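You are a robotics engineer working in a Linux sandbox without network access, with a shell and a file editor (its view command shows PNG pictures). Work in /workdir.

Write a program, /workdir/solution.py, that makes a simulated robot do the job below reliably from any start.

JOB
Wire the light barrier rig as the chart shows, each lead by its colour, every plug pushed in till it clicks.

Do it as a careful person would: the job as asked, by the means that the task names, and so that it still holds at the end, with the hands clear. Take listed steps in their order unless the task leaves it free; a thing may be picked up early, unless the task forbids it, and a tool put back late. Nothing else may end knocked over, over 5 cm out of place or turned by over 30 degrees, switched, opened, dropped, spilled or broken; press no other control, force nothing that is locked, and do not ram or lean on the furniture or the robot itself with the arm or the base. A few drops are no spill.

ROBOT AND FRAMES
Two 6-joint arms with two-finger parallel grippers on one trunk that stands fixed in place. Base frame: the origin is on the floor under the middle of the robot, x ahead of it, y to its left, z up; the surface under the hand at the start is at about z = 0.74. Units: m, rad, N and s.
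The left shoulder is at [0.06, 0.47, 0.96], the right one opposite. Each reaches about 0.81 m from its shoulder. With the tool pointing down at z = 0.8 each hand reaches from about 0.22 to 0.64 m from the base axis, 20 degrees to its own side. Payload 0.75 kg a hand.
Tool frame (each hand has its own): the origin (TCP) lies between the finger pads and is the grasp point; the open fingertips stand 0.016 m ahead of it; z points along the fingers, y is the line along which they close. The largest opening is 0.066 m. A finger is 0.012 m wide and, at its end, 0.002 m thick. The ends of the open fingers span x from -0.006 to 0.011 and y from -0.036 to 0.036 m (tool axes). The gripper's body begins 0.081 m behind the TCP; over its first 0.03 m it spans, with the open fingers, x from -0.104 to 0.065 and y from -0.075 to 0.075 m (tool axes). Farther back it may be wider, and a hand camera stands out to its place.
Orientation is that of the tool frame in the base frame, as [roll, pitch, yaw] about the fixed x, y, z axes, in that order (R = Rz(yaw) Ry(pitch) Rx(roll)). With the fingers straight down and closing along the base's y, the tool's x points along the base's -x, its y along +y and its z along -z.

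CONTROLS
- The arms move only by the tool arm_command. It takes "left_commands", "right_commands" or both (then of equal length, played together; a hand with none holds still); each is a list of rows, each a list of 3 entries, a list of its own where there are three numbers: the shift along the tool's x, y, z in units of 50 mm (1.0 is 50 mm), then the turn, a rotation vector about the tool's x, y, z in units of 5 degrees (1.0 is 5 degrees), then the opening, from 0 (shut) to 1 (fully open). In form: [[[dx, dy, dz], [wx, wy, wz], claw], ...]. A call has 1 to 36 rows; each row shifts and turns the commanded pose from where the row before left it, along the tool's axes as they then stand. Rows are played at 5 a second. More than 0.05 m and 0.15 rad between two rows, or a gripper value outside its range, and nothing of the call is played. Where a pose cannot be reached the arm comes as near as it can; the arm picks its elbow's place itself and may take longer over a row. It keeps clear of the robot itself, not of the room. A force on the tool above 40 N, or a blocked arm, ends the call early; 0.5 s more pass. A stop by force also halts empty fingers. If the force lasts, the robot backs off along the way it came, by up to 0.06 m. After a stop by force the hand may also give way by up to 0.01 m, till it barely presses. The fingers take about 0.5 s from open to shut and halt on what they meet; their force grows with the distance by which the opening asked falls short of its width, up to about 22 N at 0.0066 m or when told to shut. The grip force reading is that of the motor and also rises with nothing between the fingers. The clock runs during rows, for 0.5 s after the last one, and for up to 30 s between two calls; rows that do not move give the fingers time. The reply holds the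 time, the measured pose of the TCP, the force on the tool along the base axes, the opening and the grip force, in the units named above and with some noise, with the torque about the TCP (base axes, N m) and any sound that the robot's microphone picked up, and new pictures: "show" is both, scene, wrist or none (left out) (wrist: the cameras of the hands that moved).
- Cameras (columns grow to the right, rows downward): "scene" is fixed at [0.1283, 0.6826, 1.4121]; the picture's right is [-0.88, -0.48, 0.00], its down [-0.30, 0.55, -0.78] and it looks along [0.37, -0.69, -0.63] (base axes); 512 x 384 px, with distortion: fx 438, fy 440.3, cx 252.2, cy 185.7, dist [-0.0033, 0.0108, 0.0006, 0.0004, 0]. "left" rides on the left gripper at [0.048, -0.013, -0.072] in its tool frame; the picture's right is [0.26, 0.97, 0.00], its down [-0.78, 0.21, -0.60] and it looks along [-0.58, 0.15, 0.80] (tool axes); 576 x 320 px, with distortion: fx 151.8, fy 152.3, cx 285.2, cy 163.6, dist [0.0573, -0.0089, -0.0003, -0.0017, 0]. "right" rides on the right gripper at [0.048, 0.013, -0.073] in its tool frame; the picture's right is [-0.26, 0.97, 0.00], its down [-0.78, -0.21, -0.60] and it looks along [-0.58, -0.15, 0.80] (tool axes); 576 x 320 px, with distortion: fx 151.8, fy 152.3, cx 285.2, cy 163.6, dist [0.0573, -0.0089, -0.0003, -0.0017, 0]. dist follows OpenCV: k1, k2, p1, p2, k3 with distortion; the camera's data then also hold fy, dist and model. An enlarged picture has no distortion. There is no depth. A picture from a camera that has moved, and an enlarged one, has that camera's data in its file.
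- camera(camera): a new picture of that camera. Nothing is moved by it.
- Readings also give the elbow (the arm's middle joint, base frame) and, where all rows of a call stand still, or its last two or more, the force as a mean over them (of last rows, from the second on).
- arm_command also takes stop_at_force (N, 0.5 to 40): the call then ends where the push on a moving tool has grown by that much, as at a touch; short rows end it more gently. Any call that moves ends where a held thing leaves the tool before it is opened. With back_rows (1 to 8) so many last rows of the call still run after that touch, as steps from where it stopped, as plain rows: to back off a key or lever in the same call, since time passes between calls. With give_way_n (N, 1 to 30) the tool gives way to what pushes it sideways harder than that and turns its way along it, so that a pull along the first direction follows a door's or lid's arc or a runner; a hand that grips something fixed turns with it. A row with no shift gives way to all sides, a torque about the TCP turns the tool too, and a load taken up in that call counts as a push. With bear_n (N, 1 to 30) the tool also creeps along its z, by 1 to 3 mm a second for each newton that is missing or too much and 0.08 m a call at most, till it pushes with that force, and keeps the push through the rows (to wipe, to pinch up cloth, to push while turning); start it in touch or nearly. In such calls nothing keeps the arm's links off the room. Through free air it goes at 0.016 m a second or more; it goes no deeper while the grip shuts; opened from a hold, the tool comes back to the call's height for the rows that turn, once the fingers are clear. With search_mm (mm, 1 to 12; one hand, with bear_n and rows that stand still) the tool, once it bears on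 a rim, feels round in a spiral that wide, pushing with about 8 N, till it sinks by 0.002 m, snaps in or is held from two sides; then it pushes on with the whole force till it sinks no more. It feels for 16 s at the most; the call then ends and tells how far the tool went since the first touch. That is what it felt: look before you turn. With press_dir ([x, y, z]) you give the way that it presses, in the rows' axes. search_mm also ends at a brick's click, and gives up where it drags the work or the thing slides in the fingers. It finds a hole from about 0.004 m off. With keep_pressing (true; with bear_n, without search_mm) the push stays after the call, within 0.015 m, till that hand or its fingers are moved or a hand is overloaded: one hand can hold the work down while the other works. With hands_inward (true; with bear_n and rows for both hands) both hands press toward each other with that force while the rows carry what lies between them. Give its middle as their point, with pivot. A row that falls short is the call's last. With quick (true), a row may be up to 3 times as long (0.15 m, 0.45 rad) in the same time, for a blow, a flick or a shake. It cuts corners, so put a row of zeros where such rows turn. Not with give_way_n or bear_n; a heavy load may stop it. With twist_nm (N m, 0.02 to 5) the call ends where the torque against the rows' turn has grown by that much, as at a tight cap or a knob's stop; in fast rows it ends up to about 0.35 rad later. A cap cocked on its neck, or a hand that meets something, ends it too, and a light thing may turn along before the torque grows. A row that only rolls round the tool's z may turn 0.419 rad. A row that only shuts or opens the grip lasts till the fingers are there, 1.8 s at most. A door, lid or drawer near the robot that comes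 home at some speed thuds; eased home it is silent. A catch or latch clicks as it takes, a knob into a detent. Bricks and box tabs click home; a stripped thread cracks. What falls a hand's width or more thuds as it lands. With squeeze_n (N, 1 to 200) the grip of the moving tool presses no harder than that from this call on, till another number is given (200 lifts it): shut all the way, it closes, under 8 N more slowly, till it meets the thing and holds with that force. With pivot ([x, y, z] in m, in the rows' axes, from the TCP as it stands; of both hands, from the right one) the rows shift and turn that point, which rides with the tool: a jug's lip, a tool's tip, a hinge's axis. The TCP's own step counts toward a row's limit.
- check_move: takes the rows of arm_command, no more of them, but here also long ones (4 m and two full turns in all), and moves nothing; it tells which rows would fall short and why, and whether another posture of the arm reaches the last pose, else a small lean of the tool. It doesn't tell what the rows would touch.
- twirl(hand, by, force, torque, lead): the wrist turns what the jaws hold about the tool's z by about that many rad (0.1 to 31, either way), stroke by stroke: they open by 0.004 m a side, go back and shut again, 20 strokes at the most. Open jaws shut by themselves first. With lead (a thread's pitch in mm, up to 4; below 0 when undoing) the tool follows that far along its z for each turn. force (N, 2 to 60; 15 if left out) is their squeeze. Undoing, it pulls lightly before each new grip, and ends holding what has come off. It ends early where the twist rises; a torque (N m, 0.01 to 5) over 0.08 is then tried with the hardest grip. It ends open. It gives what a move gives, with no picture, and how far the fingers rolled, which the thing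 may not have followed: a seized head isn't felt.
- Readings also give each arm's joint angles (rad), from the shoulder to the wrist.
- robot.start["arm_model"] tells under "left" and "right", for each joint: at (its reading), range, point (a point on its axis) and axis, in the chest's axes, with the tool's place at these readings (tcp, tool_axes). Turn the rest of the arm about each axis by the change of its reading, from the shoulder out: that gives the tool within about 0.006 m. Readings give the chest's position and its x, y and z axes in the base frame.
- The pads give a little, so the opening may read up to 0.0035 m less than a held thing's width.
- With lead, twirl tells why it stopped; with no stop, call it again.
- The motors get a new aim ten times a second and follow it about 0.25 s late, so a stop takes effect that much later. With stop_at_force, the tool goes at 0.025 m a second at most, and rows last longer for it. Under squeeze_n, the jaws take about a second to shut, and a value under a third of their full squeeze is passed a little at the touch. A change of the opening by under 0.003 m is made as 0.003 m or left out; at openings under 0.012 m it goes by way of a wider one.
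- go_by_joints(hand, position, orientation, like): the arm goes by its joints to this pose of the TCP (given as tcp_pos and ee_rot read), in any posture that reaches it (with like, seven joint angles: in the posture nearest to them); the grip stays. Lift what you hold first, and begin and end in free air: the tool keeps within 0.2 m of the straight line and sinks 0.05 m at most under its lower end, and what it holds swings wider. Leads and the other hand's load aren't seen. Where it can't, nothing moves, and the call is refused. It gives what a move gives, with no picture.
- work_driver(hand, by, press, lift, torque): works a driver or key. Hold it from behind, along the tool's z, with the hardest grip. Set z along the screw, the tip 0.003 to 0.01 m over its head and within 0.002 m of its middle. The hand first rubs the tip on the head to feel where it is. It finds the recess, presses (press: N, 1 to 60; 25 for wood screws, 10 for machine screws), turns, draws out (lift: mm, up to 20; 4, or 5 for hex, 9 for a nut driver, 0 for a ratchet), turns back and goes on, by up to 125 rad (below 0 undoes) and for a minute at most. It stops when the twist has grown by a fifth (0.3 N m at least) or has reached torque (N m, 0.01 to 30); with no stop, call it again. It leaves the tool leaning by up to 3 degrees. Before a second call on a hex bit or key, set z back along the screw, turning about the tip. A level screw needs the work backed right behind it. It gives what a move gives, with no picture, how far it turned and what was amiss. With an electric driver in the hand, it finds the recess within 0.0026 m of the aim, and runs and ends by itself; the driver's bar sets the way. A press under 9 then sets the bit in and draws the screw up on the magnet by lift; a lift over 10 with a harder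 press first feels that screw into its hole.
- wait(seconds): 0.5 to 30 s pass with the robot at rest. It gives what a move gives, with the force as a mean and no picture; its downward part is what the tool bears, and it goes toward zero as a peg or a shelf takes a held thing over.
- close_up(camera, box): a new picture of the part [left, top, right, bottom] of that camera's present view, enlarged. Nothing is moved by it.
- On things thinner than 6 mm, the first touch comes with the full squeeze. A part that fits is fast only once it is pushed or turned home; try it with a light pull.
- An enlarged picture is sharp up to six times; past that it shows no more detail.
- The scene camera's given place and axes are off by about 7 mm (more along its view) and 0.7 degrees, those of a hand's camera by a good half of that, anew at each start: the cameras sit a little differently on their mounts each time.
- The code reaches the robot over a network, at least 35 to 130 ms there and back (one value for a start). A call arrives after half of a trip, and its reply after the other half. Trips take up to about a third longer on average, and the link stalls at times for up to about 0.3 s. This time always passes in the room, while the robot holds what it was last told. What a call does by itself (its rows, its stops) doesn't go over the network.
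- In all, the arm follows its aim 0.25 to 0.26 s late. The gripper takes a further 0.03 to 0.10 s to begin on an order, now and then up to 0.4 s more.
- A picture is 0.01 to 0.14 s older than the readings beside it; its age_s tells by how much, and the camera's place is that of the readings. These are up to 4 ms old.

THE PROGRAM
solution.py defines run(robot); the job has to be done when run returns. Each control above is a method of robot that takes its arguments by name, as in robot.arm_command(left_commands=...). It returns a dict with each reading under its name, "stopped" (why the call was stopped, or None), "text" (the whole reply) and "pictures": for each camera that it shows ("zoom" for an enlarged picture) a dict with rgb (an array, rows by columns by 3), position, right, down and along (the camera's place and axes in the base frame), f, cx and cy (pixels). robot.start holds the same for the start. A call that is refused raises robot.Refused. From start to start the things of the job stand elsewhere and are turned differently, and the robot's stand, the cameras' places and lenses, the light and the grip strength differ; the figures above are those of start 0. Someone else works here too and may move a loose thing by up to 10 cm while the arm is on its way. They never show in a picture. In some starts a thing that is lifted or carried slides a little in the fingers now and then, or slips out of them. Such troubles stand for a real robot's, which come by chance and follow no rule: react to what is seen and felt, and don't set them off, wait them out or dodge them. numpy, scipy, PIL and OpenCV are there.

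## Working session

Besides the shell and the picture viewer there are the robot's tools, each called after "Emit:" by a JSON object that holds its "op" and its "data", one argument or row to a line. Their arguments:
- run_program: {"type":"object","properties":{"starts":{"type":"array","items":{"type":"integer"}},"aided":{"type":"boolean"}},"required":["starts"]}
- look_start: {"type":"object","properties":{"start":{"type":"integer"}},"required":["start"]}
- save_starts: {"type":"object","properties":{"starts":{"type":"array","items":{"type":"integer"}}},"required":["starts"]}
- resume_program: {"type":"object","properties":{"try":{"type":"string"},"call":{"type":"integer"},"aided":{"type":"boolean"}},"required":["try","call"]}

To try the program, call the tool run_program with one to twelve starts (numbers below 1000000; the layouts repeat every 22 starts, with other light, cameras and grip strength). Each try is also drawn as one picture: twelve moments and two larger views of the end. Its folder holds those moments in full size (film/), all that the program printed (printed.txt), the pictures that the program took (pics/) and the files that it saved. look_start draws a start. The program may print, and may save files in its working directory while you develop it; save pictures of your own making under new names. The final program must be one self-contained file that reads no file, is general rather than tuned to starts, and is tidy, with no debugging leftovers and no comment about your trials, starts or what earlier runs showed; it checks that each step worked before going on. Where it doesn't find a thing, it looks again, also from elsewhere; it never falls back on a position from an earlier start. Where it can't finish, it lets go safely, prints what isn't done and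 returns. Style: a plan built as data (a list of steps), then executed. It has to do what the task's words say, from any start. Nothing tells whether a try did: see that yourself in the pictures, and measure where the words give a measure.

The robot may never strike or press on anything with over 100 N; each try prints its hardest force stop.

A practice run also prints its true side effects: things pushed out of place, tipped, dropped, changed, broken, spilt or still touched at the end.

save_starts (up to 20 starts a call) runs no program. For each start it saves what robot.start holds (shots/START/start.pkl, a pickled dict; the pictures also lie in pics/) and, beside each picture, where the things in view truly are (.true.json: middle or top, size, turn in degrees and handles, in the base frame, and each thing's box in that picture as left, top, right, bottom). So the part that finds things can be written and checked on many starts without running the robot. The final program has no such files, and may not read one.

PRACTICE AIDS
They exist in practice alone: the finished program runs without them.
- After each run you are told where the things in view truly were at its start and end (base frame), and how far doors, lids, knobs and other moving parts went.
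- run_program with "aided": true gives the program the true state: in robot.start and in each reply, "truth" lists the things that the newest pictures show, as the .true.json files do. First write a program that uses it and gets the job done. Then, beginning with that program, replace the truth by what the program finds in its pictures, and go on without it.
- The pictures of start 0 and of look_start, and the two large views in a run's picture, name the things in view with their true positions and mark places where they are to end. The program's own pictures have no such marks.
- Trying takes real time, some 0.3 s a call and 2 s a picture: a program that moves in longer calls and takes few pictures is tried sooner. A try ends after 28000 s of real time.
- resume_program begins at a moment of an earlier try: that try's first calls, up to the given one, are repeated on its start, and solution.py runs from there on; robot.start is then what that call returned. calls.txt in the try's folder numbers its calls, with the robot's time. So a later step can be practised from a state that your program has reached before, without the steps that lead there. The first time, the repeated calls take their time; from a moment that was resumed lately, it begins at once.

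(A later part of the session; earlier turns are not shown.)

```bash
cd /workdir; ls; ls src runs; cat base.py; cat src/a_geom.py
```

```text
ba.py
base.py
geo.py
hd.py
kin.py
mont.py
pics
runs
shots
showlog.py
solution.py
src
start0
t1.py
t2.py
t3.py
t4.py
t5.py
t6.py
v
vis.py
runs:
003_start0
004_start0
004_start1
004_start20
004_start4
005_start0
006_start0
007_start0
008_start0
009_start19
010_start19
010_start20
010_start21
010_start23
010_start25
010_start26
010_start28
010_start29
010_start30
010_start31
010_start32
010_start35

src:
a_geom.py
import numpy as np, pickle, time, os, cv2
from scipy.spatial.transform import Rotation as Rot
def pose(r,h): return np.array(r[h+'_tcp_pos']), Rot.from_euler('xyz',r[h+'_ee_rot']).as_matrix()
def rows_to(p0,R0,p1,R1,claw,step=0.03,turn=0.12):
    w=Rot.from_matrix(R0.T@R1).as_rotvec()
    n=int(max(1,np.ceil(np.linalg.norm(p1-p0)/step),np.ceil(np.linalg.norm(w)/turn)))
    rows=[];R=R0
    for i in range(n):
        rows.append([list(map(float,R.T@(p1-p0)/n/0.05)),list(map(float,np.degrees(w/n)/5)),claw]); R=R@Rot.from_rotvec(w/n).as_matrix()
    return rows
DOWN=np.diag([-1.,1,-1])
def ori(yaw,pitch,roll=0):
    return Rot.from_euler('z',yaw,degrees=True).as_matrix()@Rot.from_euler('x',roll,degrees=True).as_matrix()@Rot.from_euler('y',-pitch,degrees=True).as_matrix()@DOWN
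class Dev:
    def __init__(s,robot):
        s.robot=robot; s.r=robot.start; s.log=[('start',None,s.r)]
        s.cmd={h:pose(s.r,h) for h in ('left','right')}
        s.claw={h:(1.0 if s.r[h+'_opening']>0.06 else 0.0) for h in s.cmd}
    def go(s,h,p,R,claw=None,show='none',still=0,step=0.03,**kw):
        p=np.array(p,float)
        if claw is not None: s.claw[h]=claw
        rows=rows_to(*s.cmd[h],p,R,s.claw[h],step)+[[[0,0,0],[0,0,0],s.claw[h]]]*still
        r=s.robot.arm_command(**{h+'_commands':rows},show=show,**kw)
        s.cmd[h]=(p,R); q,Q=pose(r,h); s.r=r
        print(h,r['clock'],'to',p.round(4),'err',np.round((q-p)*1000,1),np.round(np.degrees(Rot.from_matrix(Q@R.T).as_rotvec()),1),'F',r[h+'_contact_force'],'open',r[h+'_opening'],r[h+'_grasp_force'],r['stopped'],s.extra(r))
        s.log.append((h,(p,R),r))
        return r
    def extra(s,r):
        return [l for l in r['text'].split('\n') if not l.startswith(('clock','left_','right_','chest','left joints','right joints','stops so'))]
    def zoom(s,c,box):
        z=s.robot.close_up(camera=c,box=box);s.log.append(('zoom',c,z)); return z
    def save(s): pickle.dump(s.log,open('log.pkl','wb'))
def zoom_at(d,h,X,half):
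    p=d.robot.camera(camera=h)['pictures'][h]
    q=np.array([p['right'],p['down'],p['along']])@(np.array(X)-p['position']);x=q[:2]/q[2];r2=x@x;x=x*(1+.0573*r2-.0089*r2*r2)*p['f']+[p['cx'],p['cy']]
    x=np.clip(x,[half,half/1.8],[576-half,320-half/1.8])
    return d.zoom(h,[int(x[0]-half),int(x[1]-half/1.8),int(x[0]+half),int(x[1]+half/1.8)])
def unit(v):
    v = np.asarray(v, float)
    return v / np.linalg.norm(v, axis=-1, keepdims=True)


def rotation(vector):
    return Rotation.from_rotvec(vector).as_matrix()


def turn_of(matrix):
    return Rotation.from_matrix(matrix).as_rotvec()


def heading(yaw):
    return np.array([np.cos(yaw), np.sin(yaw), 0.0])


def yaw_of(v):
    return np.arctan2(v[1], v[0])


def angle_between(a, b):
    return np.arccos(np.clip(unit(a) @ unit(b), -1, 1))


def attitude(yaw, pitch=0.0, roll=0.0):
    """Tool axes for fingers that point down, swung forward by pitch and to the left by roll."""
    return Rotation.from_euler("ZXY", [yaw, roll, -pitch]).as_matrix() @ np.diag([-1.0, 1.0, -1.0])


def plane_grid(centre, across, down, width, height, cell):
    """The points of a rectangle in space, laid out like the pixels of a picture."""
    u, v = (cell * (np.arange(n) - (n - 1) / 2) for n in (round(width / cell), round(height / cell)))
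    return centre + u[None, :, None] * across + v[:, None, None] * down


class View:
    """A picture with the lens and the pose of its camera."""

    def __init__(self, picture):
        self.rgb = np.asarray(picture["rgb"], np.float32)
        self.focal = np.array([picture["f"], picture.get("fy", picture["f"])])
        self.centre = np.array([picture["cx"], picture["cy"]])
        self.dist = np.asarray(picture.get("dist", np.zeros(5)), float)
        axes = np.array([picture["right"], picture["down"], picture["along"]]).T
        self.axes = self.read_axes = Rotation.from_matrix(axes).as_matrix()
        self.origin = self.read_origin = np.asarray(picture["position"], float)

    def correct(self, error):
        """Apply a mounting error (turn and shift in the camera's axes) to the pose as read."""
        self.axes = self.read_axes @ rotation(error[:3])
        self.origin = self.read_origin + self.read_axes @ error[3:]
        return self

    def project(self, points):
        local = (points - self.origin) @ self.axes
        flat = np.clip(local[..., :2] / np.maximum(local[..., 2:], 1e-4), -9, 9)
        if self.dist.any():
            k1, k2, p1, p2, k3 = self.dist
            x, y = flat[..., 0], flat[..., 1]
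            r2 = np.minimum(x * x + y * y, 5.0)
            radial = 1 + r2 * (k1 + r2 * (k2 + r2 * k3))
            flat = np.stack([x * radial + 2 * p1 * x * y + p2 * (r2 + 2 * x * x),
                             y * radial + 2 * p2 * x * y + p1 * (r2 + 2 * y * y)], -1)
        return flat * self.focal + self.centre

    def rays(self, pixels):
        flat = (np.asarray(pixels, float) - self.centre) / self.focal
        if self.dist.any():
            flat = cv2.undistortPoints(flat.reshape(-1, 1, 2), np.eye(3), self.dist).reshape(flat.shape)
        return unit(np.concatenate([flat, np.ones_like(flat[..., :1])], -1) @ self.axes.T)

    def on_plane(self, pixels, point, normal):
        rays = self.rays(pixels)
        return self.origin + rays * ((point - self.origin) @ normal / (rays @ normal))[..., None]

    def holds(self, pixels, margin=1):
        size = np.array(self.rgb.shape[1::-1])
        return ((pixels >= margin) & (pixels <= size - 1 - margin)).all(-1)

    def sample(self, pixels, image=None):
        return cv2.remap(self.rgb if image is None else image, pixels.astype(np.float32), None,
                         cv2.INTER_LINEAR, borderMode=cv2.BORDER_REPLICATE)

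    def pixel_size(self, point):
        return (point - self.origin) @ self.axes[:, 2] / self.focal[0]
```

```bash
cd /workdir; cat kin.py; cat hd.py; cat t1.py; cat t4.py; cat t6.py; cat vis.py showlog.py; cat solution.py
```

```text
import numpy as np,pickle
from scipy.spatial.transform import Rotation as Rot
np.set_printoptions(suppress=True,linewidth=200,precision=3)
class Chain:
    def __init__(s,start,h):
        m=start['arm_model'][h];s.k=[i for i,a in enumerate(m['axis']) if np.any(a)]
        s.axis=np.array(m['axis'])[s.k];s.axis/=np.linalg.norm(s.axis,axis=1)[:,None]
        s.pt=np.array(m['point'])[s.k]+start['chest position'];s.at=np.array(m['at'])[s.k]
        s.tcp=np.array(m['tcp'])+start['chest position'];s.R=Rot.from_matrix(np.array(m['tool_axes']).T).as_matrix()
    def fk(s,q):
        R=np.eye(3);t=np.zeros(3);A=[];P=[]
        for a,p,Q in zip(s.axis,s.pt,Rot.from_rotvec(s.axis*(q-s.at)[:,None]).as_matrix()):
            A.append(R@a);P.append(R@p+t);t=t+R@(p-Q@p);R=R@Q
        p=R@s.tcp+t;A=np.array(A)
        return p,R@s.R,np.vstack([np.cross(A,p-np.array(P)).T,A.T])
    def ik(s,p,R,q):
        for i in range(20):
            a,B,J=s.fk(q);q=q+np.linalg.solve(J.T@J+1e-6*np.eye(6),J.T@np.r_[p-a,Rot.from_matrix(R@B.T).as_rotvec()])
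        return q
if __name__=='__main__':
  for run in ('004_start0','004_start4'):
    log=pickle.load(open(f'runs/{run}/log.pkl','rb'));C={h:Chain(log[0][2],h) for h in('left','right')}
    last=None
    for h,c,r in log:
        if h!='left':continue
        q=np.array(r[h+'_joint angles'])[C[h].k];p,R,J=C[h].fk(q)
        Rm=Rot.from_euler('xyz',r[h+'_ee_rot']).as_matrix()
        qc=C[h].ik(*c,q)
        tau=J.T@np.r_[r[h+'_contact_force'],r[h+'_moment']]
        print(((p-r[h+'_tcp_pos'])*1e3).round(1),'lag',((qc-q)*1e3).round(0),'moved',None if last is None else ((q-last)*1e3).round(0),tau.round(1));last=q
import numpy as np,cv2,pickle,glob,sys,time
from scipy.spatial.transform import Rotation
from scipy.optimize import least_squares
from scipy.special import ndtr
from vis import *
np.set_printoptions(suppress=True,linewidth=200,precision=3)
for f in sorted(glob.glob('/workdir/src/*.py')): exec(compile(open(f).read(),f,'exec'))
import numpy as np,cv2,pickle
from scipy.spatial.transform import Rotation
from scipy.optimize import least_squares
from scipy.special import ndtr
from vis import *
np.set_printoptions(suppress=True,linewidth=200,precision=3)
exec(open('src/a_geom.py').read())
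log=pickle.load(open('runs/008_start0/log.pkl','rb'))
v=View(log[3][2]['pictures']['zoom'])
# silhouette lines of yellow body
Y=v.rgb[...,0]-v.rgb[...,2]
def line(a,b):
    a=np.array(a,float);b=np.array(b,float);d=unit(b-a);n=np.array([-d[1],d[0]]);s=np.arange(-6,6.01,.1)
    P=a+np.linspace(0.05,.95,40)[:,None]*(b-a);pr=v.sample(P[:,None]+s[None,:,None]*n,cv2.GaussianBlur(v.rgb[...,0],(0,0),0.8))
    g=np.abs(np.gradient(pr,axis=1))**3;E=P+((g*s).sum(1)/g.sum(1))[:,None]*n
    return np.linalg.svd(v.rays(E))[2][2]
n1=line((236,103),(418,157));n2=line((217,209),(388,256))
ax=unit(np.cross(n1,n2));mid=v.rays([320,180]);n1*=np.sign(n1@mid);n2*=np.sign(n2@mid)
r=0.00725
c=v.origin+np.linalg.solve([n1,n2,ax],[r,r,0]);print(ax,c,np.linalg.norm(c-v.origin))
if ax[1]<0:ax=-ax
side=unit(np.cross(c-v.origin,ax));c=c+ax*((v.on_plane([285,175],c,unit(c-v.origin))-c)@ax)
G=plane_grid(c,ax,side,0.075,0.02,0.00005);im=v.sample(v.project(G)).astype(np.uint8)
for x in range(0,1500,20): cv2.line(im,(x,195),(x,205 if x%100 else 220),(255,0,0),1)
for y in range(0,400,20):
    for x in (200,400,700,1150,1350,1450): cv2.line(im,(x,y),(x+10,y),(255,0,0),1)
grid([im],'v/a.png',1)
def ringfit(v,px,n,free=True):
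    c=v.on_plane(px,np.array([.574,.322,.774]),n)
    for it in range(3):
        uv=v.project(c);k=int(0.009/v.pixel_size(c));P=np.mgrid[-k:k+1,-k:k+1].reshape(2,-1).T+uv.round().astype(int);P=P[v.holds(P)]
        X=v.on_plane(P,c,n)-c;rho=np.linalg.norm(X,axis=1);ok=abs(rho-.0057)<.0017;P=P[ok];D=X[ok]/rho[ok,None];I=v.rgb[P[:,1],P[:,0]];rays=v.rays(P)
        def res(x):
            cc=c+x[:3]*1e-3;rho=np.linalg.norm(v.origin+rays*((cc-v.origin)@n/(rays@n))[:,None]-cc,axis=1)*1e3
            B=np.stack([np.ones_like(rho),ndtr((rho-5.7+x[4]/2)/x[3]),ndtr((rho-5.7-x[4]/2)/x[3])],1);B=np.hstack([B,B*D[:,1:2],B*D[:,2:3]])
            return (I-B@np.linalg.lstsq(B,I,rcond=None)[0]).ravel()
        s=least_squares(res,[0,0,0,.3,.6]);c=c+s.x[:3]*1e-3
    return c,s.x[3:],s.fun.std()
n=heading(0.035)
for i,px in ((8,(330,195)),(14,(296,170)),(16,(181,138)),(16,(391,190))):
    w=View(log[i][2]['pictures']['zoom']);c,a,b=ringfit(w,px,n);print(i,c*1e3,a,b)
for i in (10,12):
    w=View(log[i][2]['pictures']['zoom']);g=cv2.GaussianBlur(w.rgb.max(2),(0,0),8)[100:240,240:380];y,x=np.unravel_index(g.argmin(),g.shape);c,a,b=ringfit(w,(x+240,y+100),n);print(i,c*1e3,a,b)
from hd import *
from kin import Chain
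for s in (0,1,4,20):
    V,P,g=pickle.load(open(f'runs/004_start{s}/ba.pkl','rb'));st=pickle.load(open(f'shots/{s}/start.pkl','rb'))
    C={h:Chain(st,h) for h in('left','right')}
    V=[v for v in V if v['n']>=45]
    def sk(v):return np.array([[0,-v[2],v[1]],[v[2],0,-v[0]],[-v[1],v[0],0]])
    for name,use in (('cam',[0]),('cam+shift',[0,4]),('cam+joint',[0,1]),('+sag',[0,1,2]),('+lash',[0,1,2,3])):
        A=[];b=[];pr=None
        for v in V:
            h=v['h'];ch=C[h];q=np.array(v['r'][h+'_joint angles'])[ch.k];p,R,J=ch.fk(q)
            Jc=np.vstack([J[3:],J[:3]+np.cross(J[3:].T,v['c']-p).T])
            tau=(J[:3]+np.cross(J[3:].T,-0.12*R[:,2]).T)[2]
            fr=J.T@np.r_[v['r'][h+'_contact_force'],0,0,0]
            blocks=[np.block([[R,np.zeros((3,3))],[-sk(v['c']-p)@R,R]]),Jc,Jc[:,1:5]*tau[1:5],Jc[:,:3]*np.tanh(fr[:3]),np.vstack([np.zeros((3,3)),np.eye(3)])]
            sig=[[.05]*3+[.005]*3,[.02]*6,[.1]*4,[.005]*3,[.01]*3]
            B=np.hstack([blocks[i] for i in use]);sg=np.concatenate([sig[i] for i in use])
            G=np.block([[np.eye(3),np.zeros((3,4))],[-sk(v['c']-[.4,0,.85]),np.eye(3),(v['c']-[.4,0,.85])[:,None]]])
            A.append(np.hstack([G,B*(h=='left'),B*(h=='right')]));b.append(np.r_[turn_of(v['Rt']@v['R'].T),v['ct']-v['c']])
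        w=np.tile([1/.003]*3+[1/.0007]*3,len(V));A=np.vstack(A);b=np.concatenate(b);pr=1/np.r_[[1]*7,sg,sg]
        x=np.linalg.solve((A*w[:,None]).T@(A*w[:,None])+np.diag(pr**2),(A*w[:,None]**2).T@b);e=(A@x-b).reshape(-1,6)
        print(s,len(V),name,np.degrees(e[:,:3].std(0)).round(2),(e[:,3:].std(0)*1e3).round(2),'scale',x[6].round(4))
        if name=='+sag': print((x[7:].reshape(2,-1)*1e3).round(0))
from hd import *
def toolview(r,h,p):
    v=View(p);R=Rotation.from_euler('xyz',r[h+'_ee_rot']).as_matrix();w=View(r['pictures'][h]);v.axes=R.T@w.axes;v.origin=R.T@(w.origin-r[h+'_tcp_pos']);v.g=cv2.GaussianBlur(np.clip(v.rgb.max(2),35,95),(0,0),1.0);return v
cams=[]
for f in sorted(glob.glob('runs/010*/log.pkl')):
    log=pickle.load(open(f,'rb'))
    for h,o in(('left',0),('right',20)):
        cams.append([(toolview(log[2+o][2],h,log[5+o][2]['pictures']['zoom']),log[2+o][2][h+'_opening']),(toolview(log[6+o][2],h,log[7+o][2]['pictures']['zoom']),log[6+o][2][h+'_opening']),(toolview(log[15+o][2],h,log[15+o][2]['pictures'][h]),0.066),(toolview(log[6+o][2],h,log[6+o][2]['pictures'][h]),log[6+o][2][h+'_opening'])])
print(np.mean([c[0][0].origin for c in cams[::2]],0)*1e3,np.mean([c[0][0].origin for c in cams[1::2]],0)*1e3)
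M=np.array([[16,14,-15],[9,1.5,16],[9,0,16],[-4,0,16],[-9,2,-15.]])*1e-3
t=np.linspace(.1,.9,10)[:,None]
def pts(M,w):
    P=[];T=[]
    for s in(1,-1):
        Q=(M+[0,w/2,0])*[1,s,1]
        for a,b in((0,1),(2,3),(3,4)): P.append(Q[a]+t*(Q[b]-Q[a]));T.append(np.tile(unit(Q[b]-Q[a])*s,(len(t),1)))
    return np.vstack(P),np.vstack(T)
def pn(v,M,w,d):
    P,T=pts(M,w);u=v.project(P-d);tt=unit(v.project(P-d+T*1e-4)-u);return u,np.c_[-tt[:,1],tt[:,0]]
D=[]
G=np.mgrid[-9:10,-9:10,-9:10].reshape(3,-1).T*1e-3
for c in cams:
    v,w=c[0];u,n=pn(v,M,w,0);U=v.project(pts(M,w)[0][None]-G[:,None]);D.append(G[((v.sample(U+n*4,v.g)-v.sample(U-n*4,v.g))*v.holds(U)).sum(1).argmax()])
D=np.array(D)
free=[(0,0),(0,1),(1,0),(1,1),(2,1),(3,0),(4,0),(4,1)]
for it in range(8):
    obs=[];rng=14 if it<3 else 5
    for k,c in enumerate(cams):
        for v,w in c[:2]:
            u,n=pn(v,M,w,D[k]);s=np.arange(-rng,rng,.25);g=np.gradient(v.sample(u[:,None]+s[None,:,None]*n[:,None],v.g),axis=1);g=cv2.GaussianBlur(g,(9,1),2)
            ok=(g.max(1)>1.5)&v.holds(u,5)
            if w<.03: ok&=(pts(M,w)[0][:,1]*v.origin[1]<0)|(np.arange(60)%30<10)
            obs.append((k,v,w,u+s[g.argmax(1),None]*n,n*ok[:,None]))
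    def un(x):
        N=M.copy()
        for f,a in zip(free,x):N[f]+=a*1e-3
        N[2,0]=N[1,0];N[3,1]=N[2,1]
        return N,D+x[len(free):].reshape(-1,3)*1e-3
    def res(x):
        N,E=un(x);return np.concatenate([((v.project(pts(N,w)[0]-E[k])-u)*n).sum(1) for k,v,w,u,n in obs]+[E.ravel()/0.003])
    r=least_squares(res,np.zeros(len(free)+D.size),loss='cauchy',f_scale=2 if it<3 else .7,max_nfev=8);M,D=un(r.x)
print(M*1e3,np.median(abs(r.fun)));print((D*1e3).round(1).T)
pickle.dump((M,D),open('v/fing.pkl','wb'))
X=np.mgrid[-30:45,-2:50,-70:20].transpose(1,2,3,0)*1e-3;bad=np.zeros(X.shape[:3])
for c,d in zip(cams,D):
    for v,w in c[2:]:
        for s in(1,-1):
            u=v.project(((X+[0,w/2,0])*[1,s,1]-d).reshape(75*52,90,3));bad+=((v.sample(u,v.g)>93)&v.holds(u)).reshape(bad.shape)
for z in range(15,-70,-5):
    k=X[:,:,z+70][bad[:,:,z+70]<=2]*1e3
    if len(k):print(z,k.min(0)[:2],k.max(0)[:2],k[(k[:,0]+k[:,1]).argmax()])
import numpy as np, cv2
def grid(ims,out,cols=3,scale=1.0,labels=None):
    ims=[cv2.resize(np.ascontiguousarray(i if i.ndim==3 else np.dstack([i]*3)).astype(np.uint8),None,fx=scale,fy=scale,interpolation=cv2.INTER_AREA if scale<=1 else cv2.INTER_CUBIC) for i in ims]
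    w=max(i.shape[1] for i in ims);h=max(i.shape[0] for i in ims)
    M=np.zeros((h*((len(ims)+cols-1)//cols),w*cols,3),np.uint8)
    for k,i in enumerate(ims):
        cv2.putText(i,str(labels[k] if labels else k),(2,12),0,0.45,(255,0,255),1)
        M[h*(k//cols):h*(k//cols)+i.shape[0],w*(k%cols):w*(k%cols)+i.shape[1]]=i
    cv2.imwrite(out,M[...,::-1])
import pickle,sys;from vis import *
log=pickle.load(open(sys.argv[1]+'/log.pkl','rb'))
ims=[];L=[]
for i,(h,c,r) in enumerate(log):
    for k,p in r['pictures'].items(): ims.append(p['rgb']);L.append(f'{len(L)}:{i}{k}')
sel=eval(sys.argv[2]) if len(sys.argv)>2 else range(len(ims))
print(L)
grid([ims[i] for i in sel],'v/a.png',3,float(sys.argv[3]) if len(sys.argv)>3 else 1,[L[i] for i in sel])
import numpy as np, pickle, time, os, cv2
from scipy.spatial.transform import Rotation as Rot
def pose(r,h): return np.array(r[h+'_tcp_pos']), Rot.from_euler('xyz',r[h+'_ee_rot']).as_matrix()
def rows_to(p0,R0,p1,R1,claw,step=0.03,turn=0.12):
    w=Rot.from_matrix(R0.T@R1).as_rotvec()
    n=int(max(1,np.ceil(np.linalg.norm(p1-p0)/step),np.ceil(np.linalg.norm(w)/turn)))
    rows=[];R=R0
    for i in range(n):
        rows.append([list(map(float,R.T@(p1-p0)/n/0.05)),list(map(float,np.degrees(w/n)/5)),claw]); R=R@Rot.from_rotvec(w/n).as_matrix()
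    return rows
DOWN=np.diag([-1.,1,-1])
def ori(yaw,pitch,roll=0):
    return Rot.from_euler('z',yaw,degrees=True).as_matrix()@Rot.from_euler('x',roll,degrees=True).as_matrix()@Rot.from_euler('y',-pitch,degrees=True).as_matrix()@DOWN
class Dev:
    def __init__(s,robot):
        s.robot=robot; s.r=robot.start; s.log=[('start',None,s.r)]
        s.cmd={h:pose(s.r,h) for h in ('left','right')}
        s.claw={h:(1.0 if s.r[h+'_opening']>0.06 else 0.0) for h in s.cmd}
    def go(s,h,p,R,claw=None,show='none',still=0,step=0.03,**kw):
        p=np.array(p,float)
        if claw is not None: s.claw[h]=claw
        rows=rows_to(*s.cmd[h],p,R,s.claw[h],step)+[[[0,0,0],[0,0,0],s.claw[h]]]*still
        r=s.robot.arm_command(**{h+'_commands':rows},show=show,**kw)
        s.cmd[h]=(p,R); q,Q=pose(r,h); s.r=r
        print(h,r['clock'],'to',p.round(4),'err',np.round((q-p)*1000,1),np.round(np.degrees(Rot.from_matrix(Q@R.T).as_rotvec()),1),'F',r[h+'_contact_force'],'open',r[h+'_opening'],r[h+'_grasp_force'],r['stopped'],s.extra(r))
        s.log.append((h,(p,R),r))
        return r
    def extra(s,r):
        return [l for l in r['text'].split('\n') if not l.startswith(('clock','left_','right_','chest','left joints','right joints','stops so'))]
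    def zoom(s,c,box):
        z=s.robot.close_up(camera=c,box=box);s.log.append(('zoom',c,z)); return z
    def save(s): pickle.dump(s.log,open('log.pkl','wb'))
def zoom_at(d,h,X,half):
    p=d.robot.camera(camera=h)['pictures'][h]
    q=np.array([p['right'],p['down'],p['along']])@(np.array(X)-p['position']);x=q[:2]/q[2];r2=x@x;x=x*(1+.0573*r2-.0089*r2*r2)*p['f']+[p['cx'],p['cy']]
    x=np.clip(x,[half,half/1.8],[576-half,320-half/1.8])
    return d.zoom(h,[int(x[0]-half),int(x[1]-half/1.8),int(x[0]+half),int(x[1]+half/1.8)])
import sys
def run(robot):
    sys.stdout=open('out.txt','w',buffering=1)
    d=Dev(robot)
    d.go('right',[0.3,-0.42,1.05],ori(15,0))
    for h,s in (('left',1),('right',-1)):
        def tiles():
            d.zoom(h,[0,0,288,160]);d.zoom(h,[288,0,576,160])
        d.go(h,[0.35,0.17*s,1.03],ori(-15*s,-15),1.0,show='wrist',still=1);tiles();d.zoom(h,[192,90,384,197])
        d.go(h,[0.35,0.17*s,1.03],ori(-15*s,-15),0.21,show='wrist',still=2);d.zoom(h,[160,100,416,242])
        d.go(h,[0.40,0.17*s,1.03],ori(-15*s,8),1.0,show='wrist',still=1);tiles()
        d.go(h,[0.38,0.15*s,0.93],ori(-15*s,42),1.0,show='wrist',still=1);tiles();d.zoom(h,[144,20,432,180])
        d.go(h,[0.40,0.15*s,0.82],ori(-15*s,55),1.0,show='wrist',still=1);tiles();d.zoom(h,[144,20,432,180])
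        d.go(h,[0.42,0.08*s,1.03],ori(-25*s,55),1.0,show='wrist',still=1);d.zoom(h,[144,0,432,160])
        if h=='left': d.go(h,[0.3,0.42,1.05],ori(-15,0))
    d.save()
```

View /workdir/start0/pics/000_scene.png

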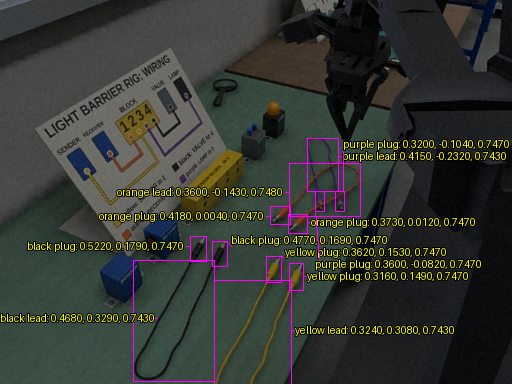

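```bash
cd /workdir; python showlog.py runs/010_start23 "range(3,21)" 0.8; ls runs/006_start0 runs/007_start0; cat runs/005_start0/calls.txt | tail -15
```

```text
['0:0scene', '1:0right', '2:0left', '3:2left', '4:3zoom', '5:4zoom', '6:5zoom', '7:6left', '8:7zoom', '9:8left', '10:9zoom', '11:10zoom', '12:11left', '13:12zoom', '14:13zoom', '15:14zoom', '16:15left', '17:16zoom', '18:17zoom', '19:18zoom', '20:19left', '21:20zoom', '22:22right', '23:23zoom', '24:24zoom', '25:25zoom', '26:26right', '27:27zoom', '28:28right', '29:29zoom', '30:30zoom', '31:31right', '32:32zoom', '33:33zoom', '34:34zoom', '35:35right', '36:36zoom', '37:37zoom', '38:38zoom', '39:39right', '40:40zoom']
runs/006_start0:
calls.txt
film
film.png
log.pkl
pics
printed.txt
solution.py

runs/007_start0:
calls.txt
film
film.png
log.pkl
out.txt
pics
printed.txt
solution.py
15 15.2 s close_up
16 16.0 s arm_command
17 16.1 s close_up
18 16.9 s arm_command
19 16.9 s close_up
20 17.7 s arm_command
21 17.8 s close_up
22 18.6 s arm_command
23 18.6 s close_up
24 19.6 s arm_command
25 19.6 s close_up
26 20.8 s arm_command
27 20.9 s close_up
28 21.0 s close_up
29 21.0 s close_up
```

View /workdir/v/a.png

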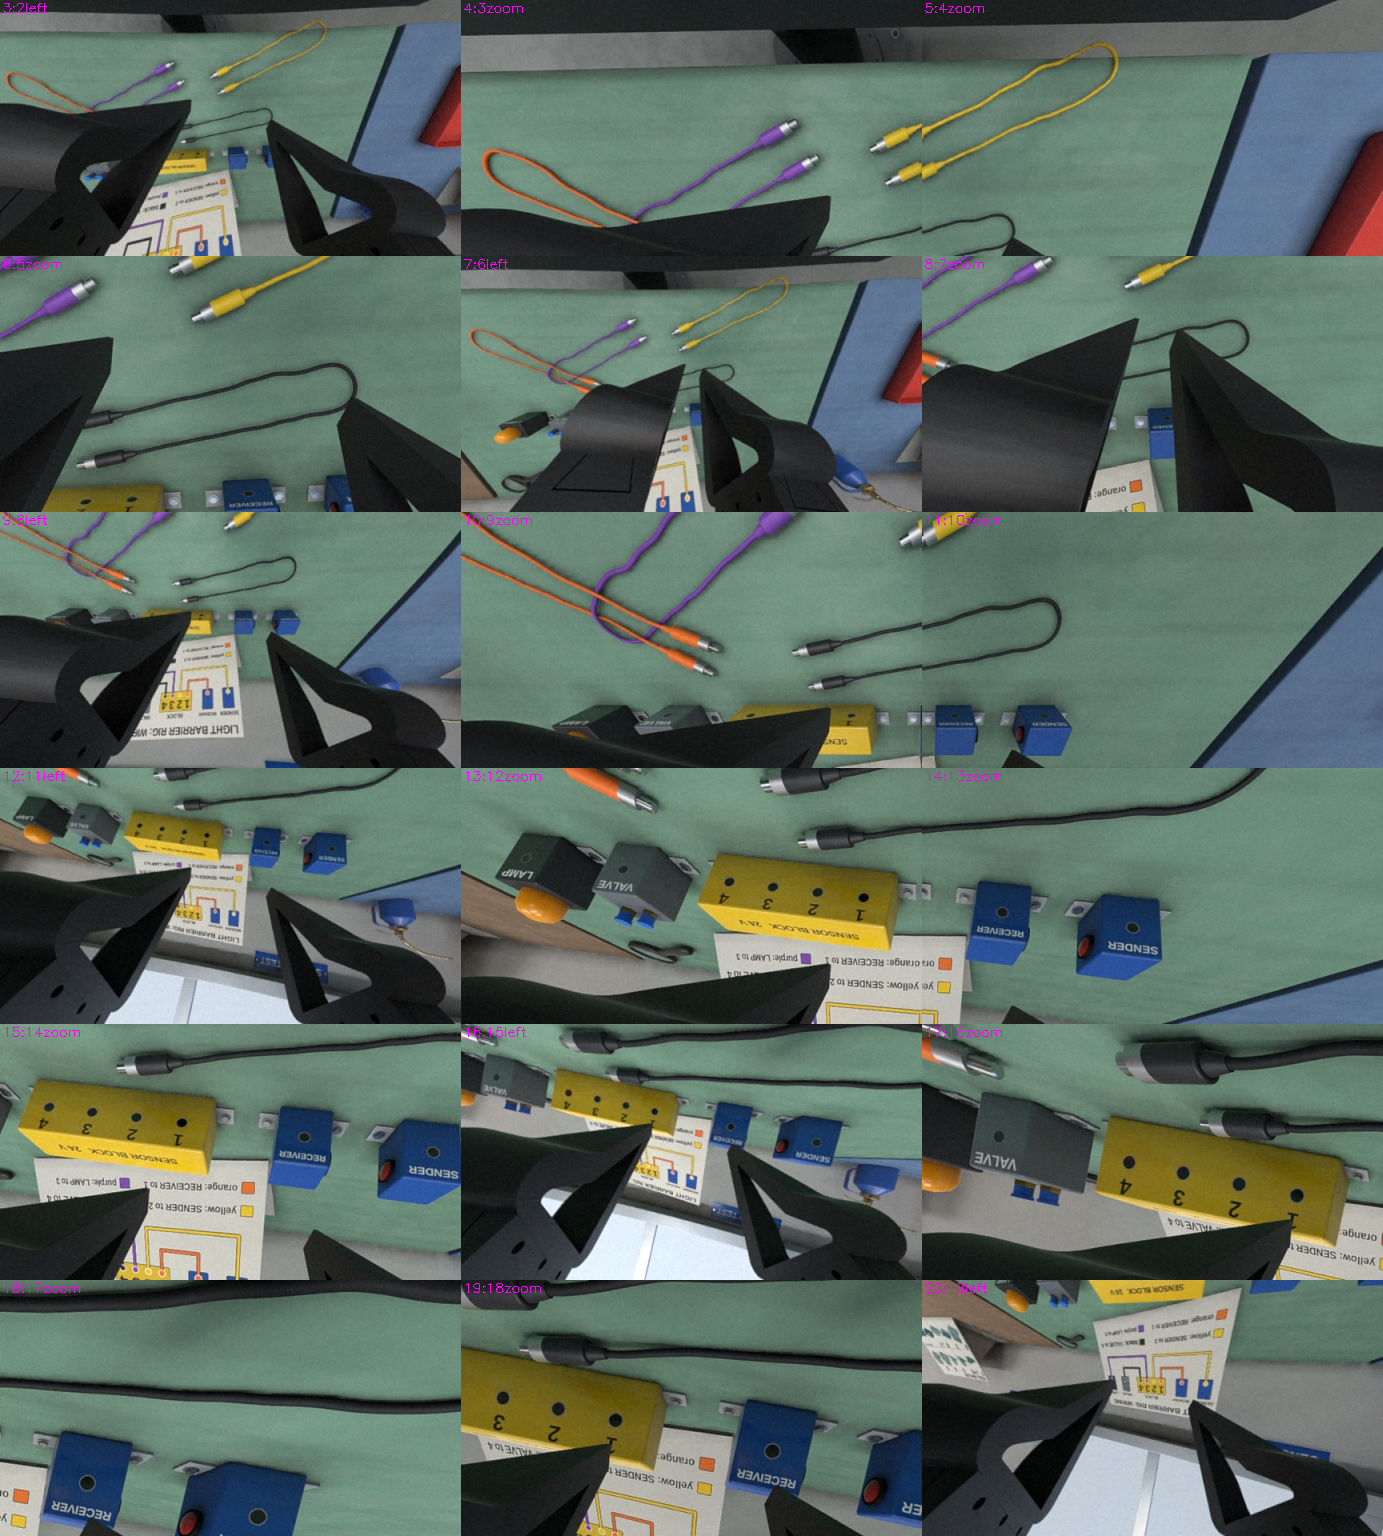

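```bash
cd /workdir; python showlog.py runs/006_start0 ; sed -n '/^def run/,$p' runs/005_start0/solution.py; sed -n '/^def run/,$p' runs/007_start0/solution.py; cat runs/007_start0/out.txt
```

```text
['0:0zoom', '1:4zoom', '2:6zoom', '3:8zoom', '4:10zoom', '5:11zoom']
def run(robot):
    d=Dev(robot)
    d.go('right',[0.3,-0.3,1.0],ori(0,0))
    h='left'
    for c in (0.7,0.45,0.22,0.0):
        d.go(h,[0.40,0.35,0.87],ori(-84,0),c,show='wrist',still=3)
        d.zoom(h,[190,100,380,205])
    R=ori(-85,15)
    d.go(h,[0.363,0.15,0.80],R,0.5,show='wrist',still=2); d.zoom(h,[142,60,430,220])
    for z in (0.775,0.765,0.76,0.755,0.75,0.746):
        d.go(h,[0.363,0.15,z],R,0.5); d.zoom(h,[142,60,430,220])
    d.go(h,[0.363,0.15,z],R,0.0,show='wrist',still=3); d.zoom(h,[142,60,430,220])
    r=d.go(h,[0.363,0.15,0.80],R,0.0,show='both',still=1); d.zoom(h,[142,60,430,220]); d.zoom(h,[200,130,350,213])
    print([t for t in r['truth'] if t['name']=='yellow plug'])
    d.zoom('scene',[240,200,325,264])
    d.save()
def run(robot):
    sys.stdout=open('out.txt','w',buffering=1)
    d=Dev(robot)
    h='left'
    d.go(h,[0.40,0.22,0.84],ori(-45,15),0.0)
    R=ori(2,15)
    d.go(h,[0.48,0.33,0.80],R,0.0)
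    def tr(r): 
        t=[t for t in r['truth'] if t['name']=='yellow plug'][-1]; print('     ',t['centre'],t['tilt']); return np.array(t['centre'])
    off=np.array([0,0.008,0.002])
    for x in (0.50,0.51,0.52,0.53,0.54,0.545,0.548,0.551,0.554,0.557,0.560,0.563,0.566):
        w=np.array([x,0.322+(x-0.547)*0.035,0.774])
        d.go(h,w+off,R,0.0,still=1); c=tr(d.zoom(h,[200,130,350,213]))
        if x<0.545: off[1:]+=0.7*(w-c)[1:]
        if 'click' in d.r['text']: break
    d.go(h,w+off-[0.004,0,0],R,0.0,still=1)
    d.go(h,w+off-[0.004,0,0],R,0.4,still=1); tr(d.zoom(h,[200,130,350,213]))
    d.go(h,w+off+[-0.02,0,0.04],R,0.6,still=1); tr(d.zoom(h,[200,80,400,190]))
    d.zoom('scene',[100,260,185,324])
    d.save()
left 22.8 to [0.4  0.22 0.84] err [ 2.1 -4.5  3.5] [-0.6 -0.3 -0.2] F [8.8, -6.9, -6.4] open 0.0139 22.0 None []
left 24.8 to [0.48 0.33 0.8 ] err [-1.1 -3.4  8.8] [-1.  -0.5 -0.1] F [-9.8, 3.4, 2.9] open 0.0139 22.3 None []
left 26.0 to [0.5    0.3284 0.776 ] err [-0.9 -5.1 10.2] [-1.1 -0.5  0.1] F [-9.6, 2.9, 3.8] open 0.0139 22.1 None []
      [0.493, 0.319, 0.775] 91
left 27.0 to [0.51   0.3297 0.7753] err [ 0.5 -5.4 10.6] [-0.9 -0.6  0.1] F [-11.2, 3.8, 2.8] open 0.0139 21.7 None []
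      [0.504, 0.32, 0.775] 91
left 28.1 to [0.52   0.3305 0.7746] err [ 0.1 -5.4  9.1] [-0.9 -0.6  0.2] F [-11.6, 4.2, 2.5] open 0.0139 22.0 None []
      [0.513, 0.321, 0.773] 91
left 29.1 to [0.53   0.3309 0.7753] err [ 0.3 -5.   9.1] [-0.9 -0.6  0.3] F [-12.4, 4.1, 2.6] open 0.0139 22.0 None []
      [0.524, 0.322, 0.774] 91
left 30.2 to [0.54   0.3308 0.7753] err [ 0.2 -4.8  9.5] [-1.  -0.6  0.3] F [-12.1, 4.1, 2.6] open 0.0139 22.1 None []
      [0.534, 0.322, 0.774] 91
left 31.2 to [0.545  0.3308 0.7753] err [-3.2 -5.5  9.8] [-0.9  0.1  0.5] F [-19.6, 5.3, 6.7] open 0.0139 21.9 None []
      [0.535, 0.322, 0.774] 90
left 32.3 to [0.548  0.3309 0.7753] err [-5.9 -5.3  6.1] [-0.7  0.8  0.4] F [-22.8, 5.7, 6.0] open 0.0142 22.1 None []
      [0.535, 0.322, 0.77] 98
left 33.3 to [0.551  0.331  0.7753] err [-8.4 -5.7  4.8] [-0.6  1.1  0.5] F [-24.8, 7.3, 6.5] open 0.0142 22.3 None []
      [0.535, 0.322, 0.768] 101
left 34.4 to [0.554  0.3311 0.7753] err [-10.8  -6.    2.5] [-0.5  1.7  0.5] F [-28.3, 8.1, 5.5] open 0.0142 22.3 None []
      [0.535, 0.322, 0.765] 107
left 35.4 to [0.557  0.3312 0.7753] err [-12.8  -6.1   0.5] [-0.4  2.1  0.5] F [-30.5, 8.1, 6.3] open 0.0142 21.9 None []
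      [0.536, 0.322, 0.762] 113
left 36.5 to [0.56   0.3313 0.7753] err [-15.3  -6.5  -0.3] [-0.3  2.5  0.6] F [-33.1, 8.6, 6.5] open 0.0142 21.7 None []
      [0.536, 0.322, 0.761] 115
left 37.5 to [0.563  0.3315 0.7753] err [-17.5  -6.8  -1.2] [-0.3  2.8  0.7] F [-37.2, 9.9, 8.2] open 0.0142 22.5 None []
      [0.537, 0.321, 0.76] 117
left 38.4 to [0.566  0.3316 0.7753] err [-20.3  -6.7  -1.3] [-0.2  3.2  0.7] F [7.8, -1.9, 2.7] open 0.0142 21.9 stopped in row 2 (left hand): the force on the tool passed its limit at 40 N (the readings are from after the stop); the commanded pose is now the measured one ['stopped in row 2 (left hand): the force on the tool passed its limit at 40 N (the readings are from after the stop); the commanded pose is now the measured one']
      [0.537, 0.322, 0.76] 117
left 39.5 to [0.562  0.3316 0.7753] err [-18.7  -6.2  -4. ] [-0.3  3.   0.9] F [15.0, -4.2, -3.3] open 0.0142 22.2 None []
left 41.5 to [0.562  0.3316 0.7753] err [-18.2  -6.4  -3.8] [-0.3  2.8  0.9] F [3.5, -0.7, 0.2] open 0.0262 0.1 None []
      [0.534, 0.317, 0.748] 90
left 42.8 to [0.546  0.3316 0.8153] err [-18.5  -5.7  -8.9] [-0.   3.1  0.7] F [12.9, -4.9, -7.5] open 0.0391 0.1 None []
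      [0.534, 0.317, 0.747] 90
```

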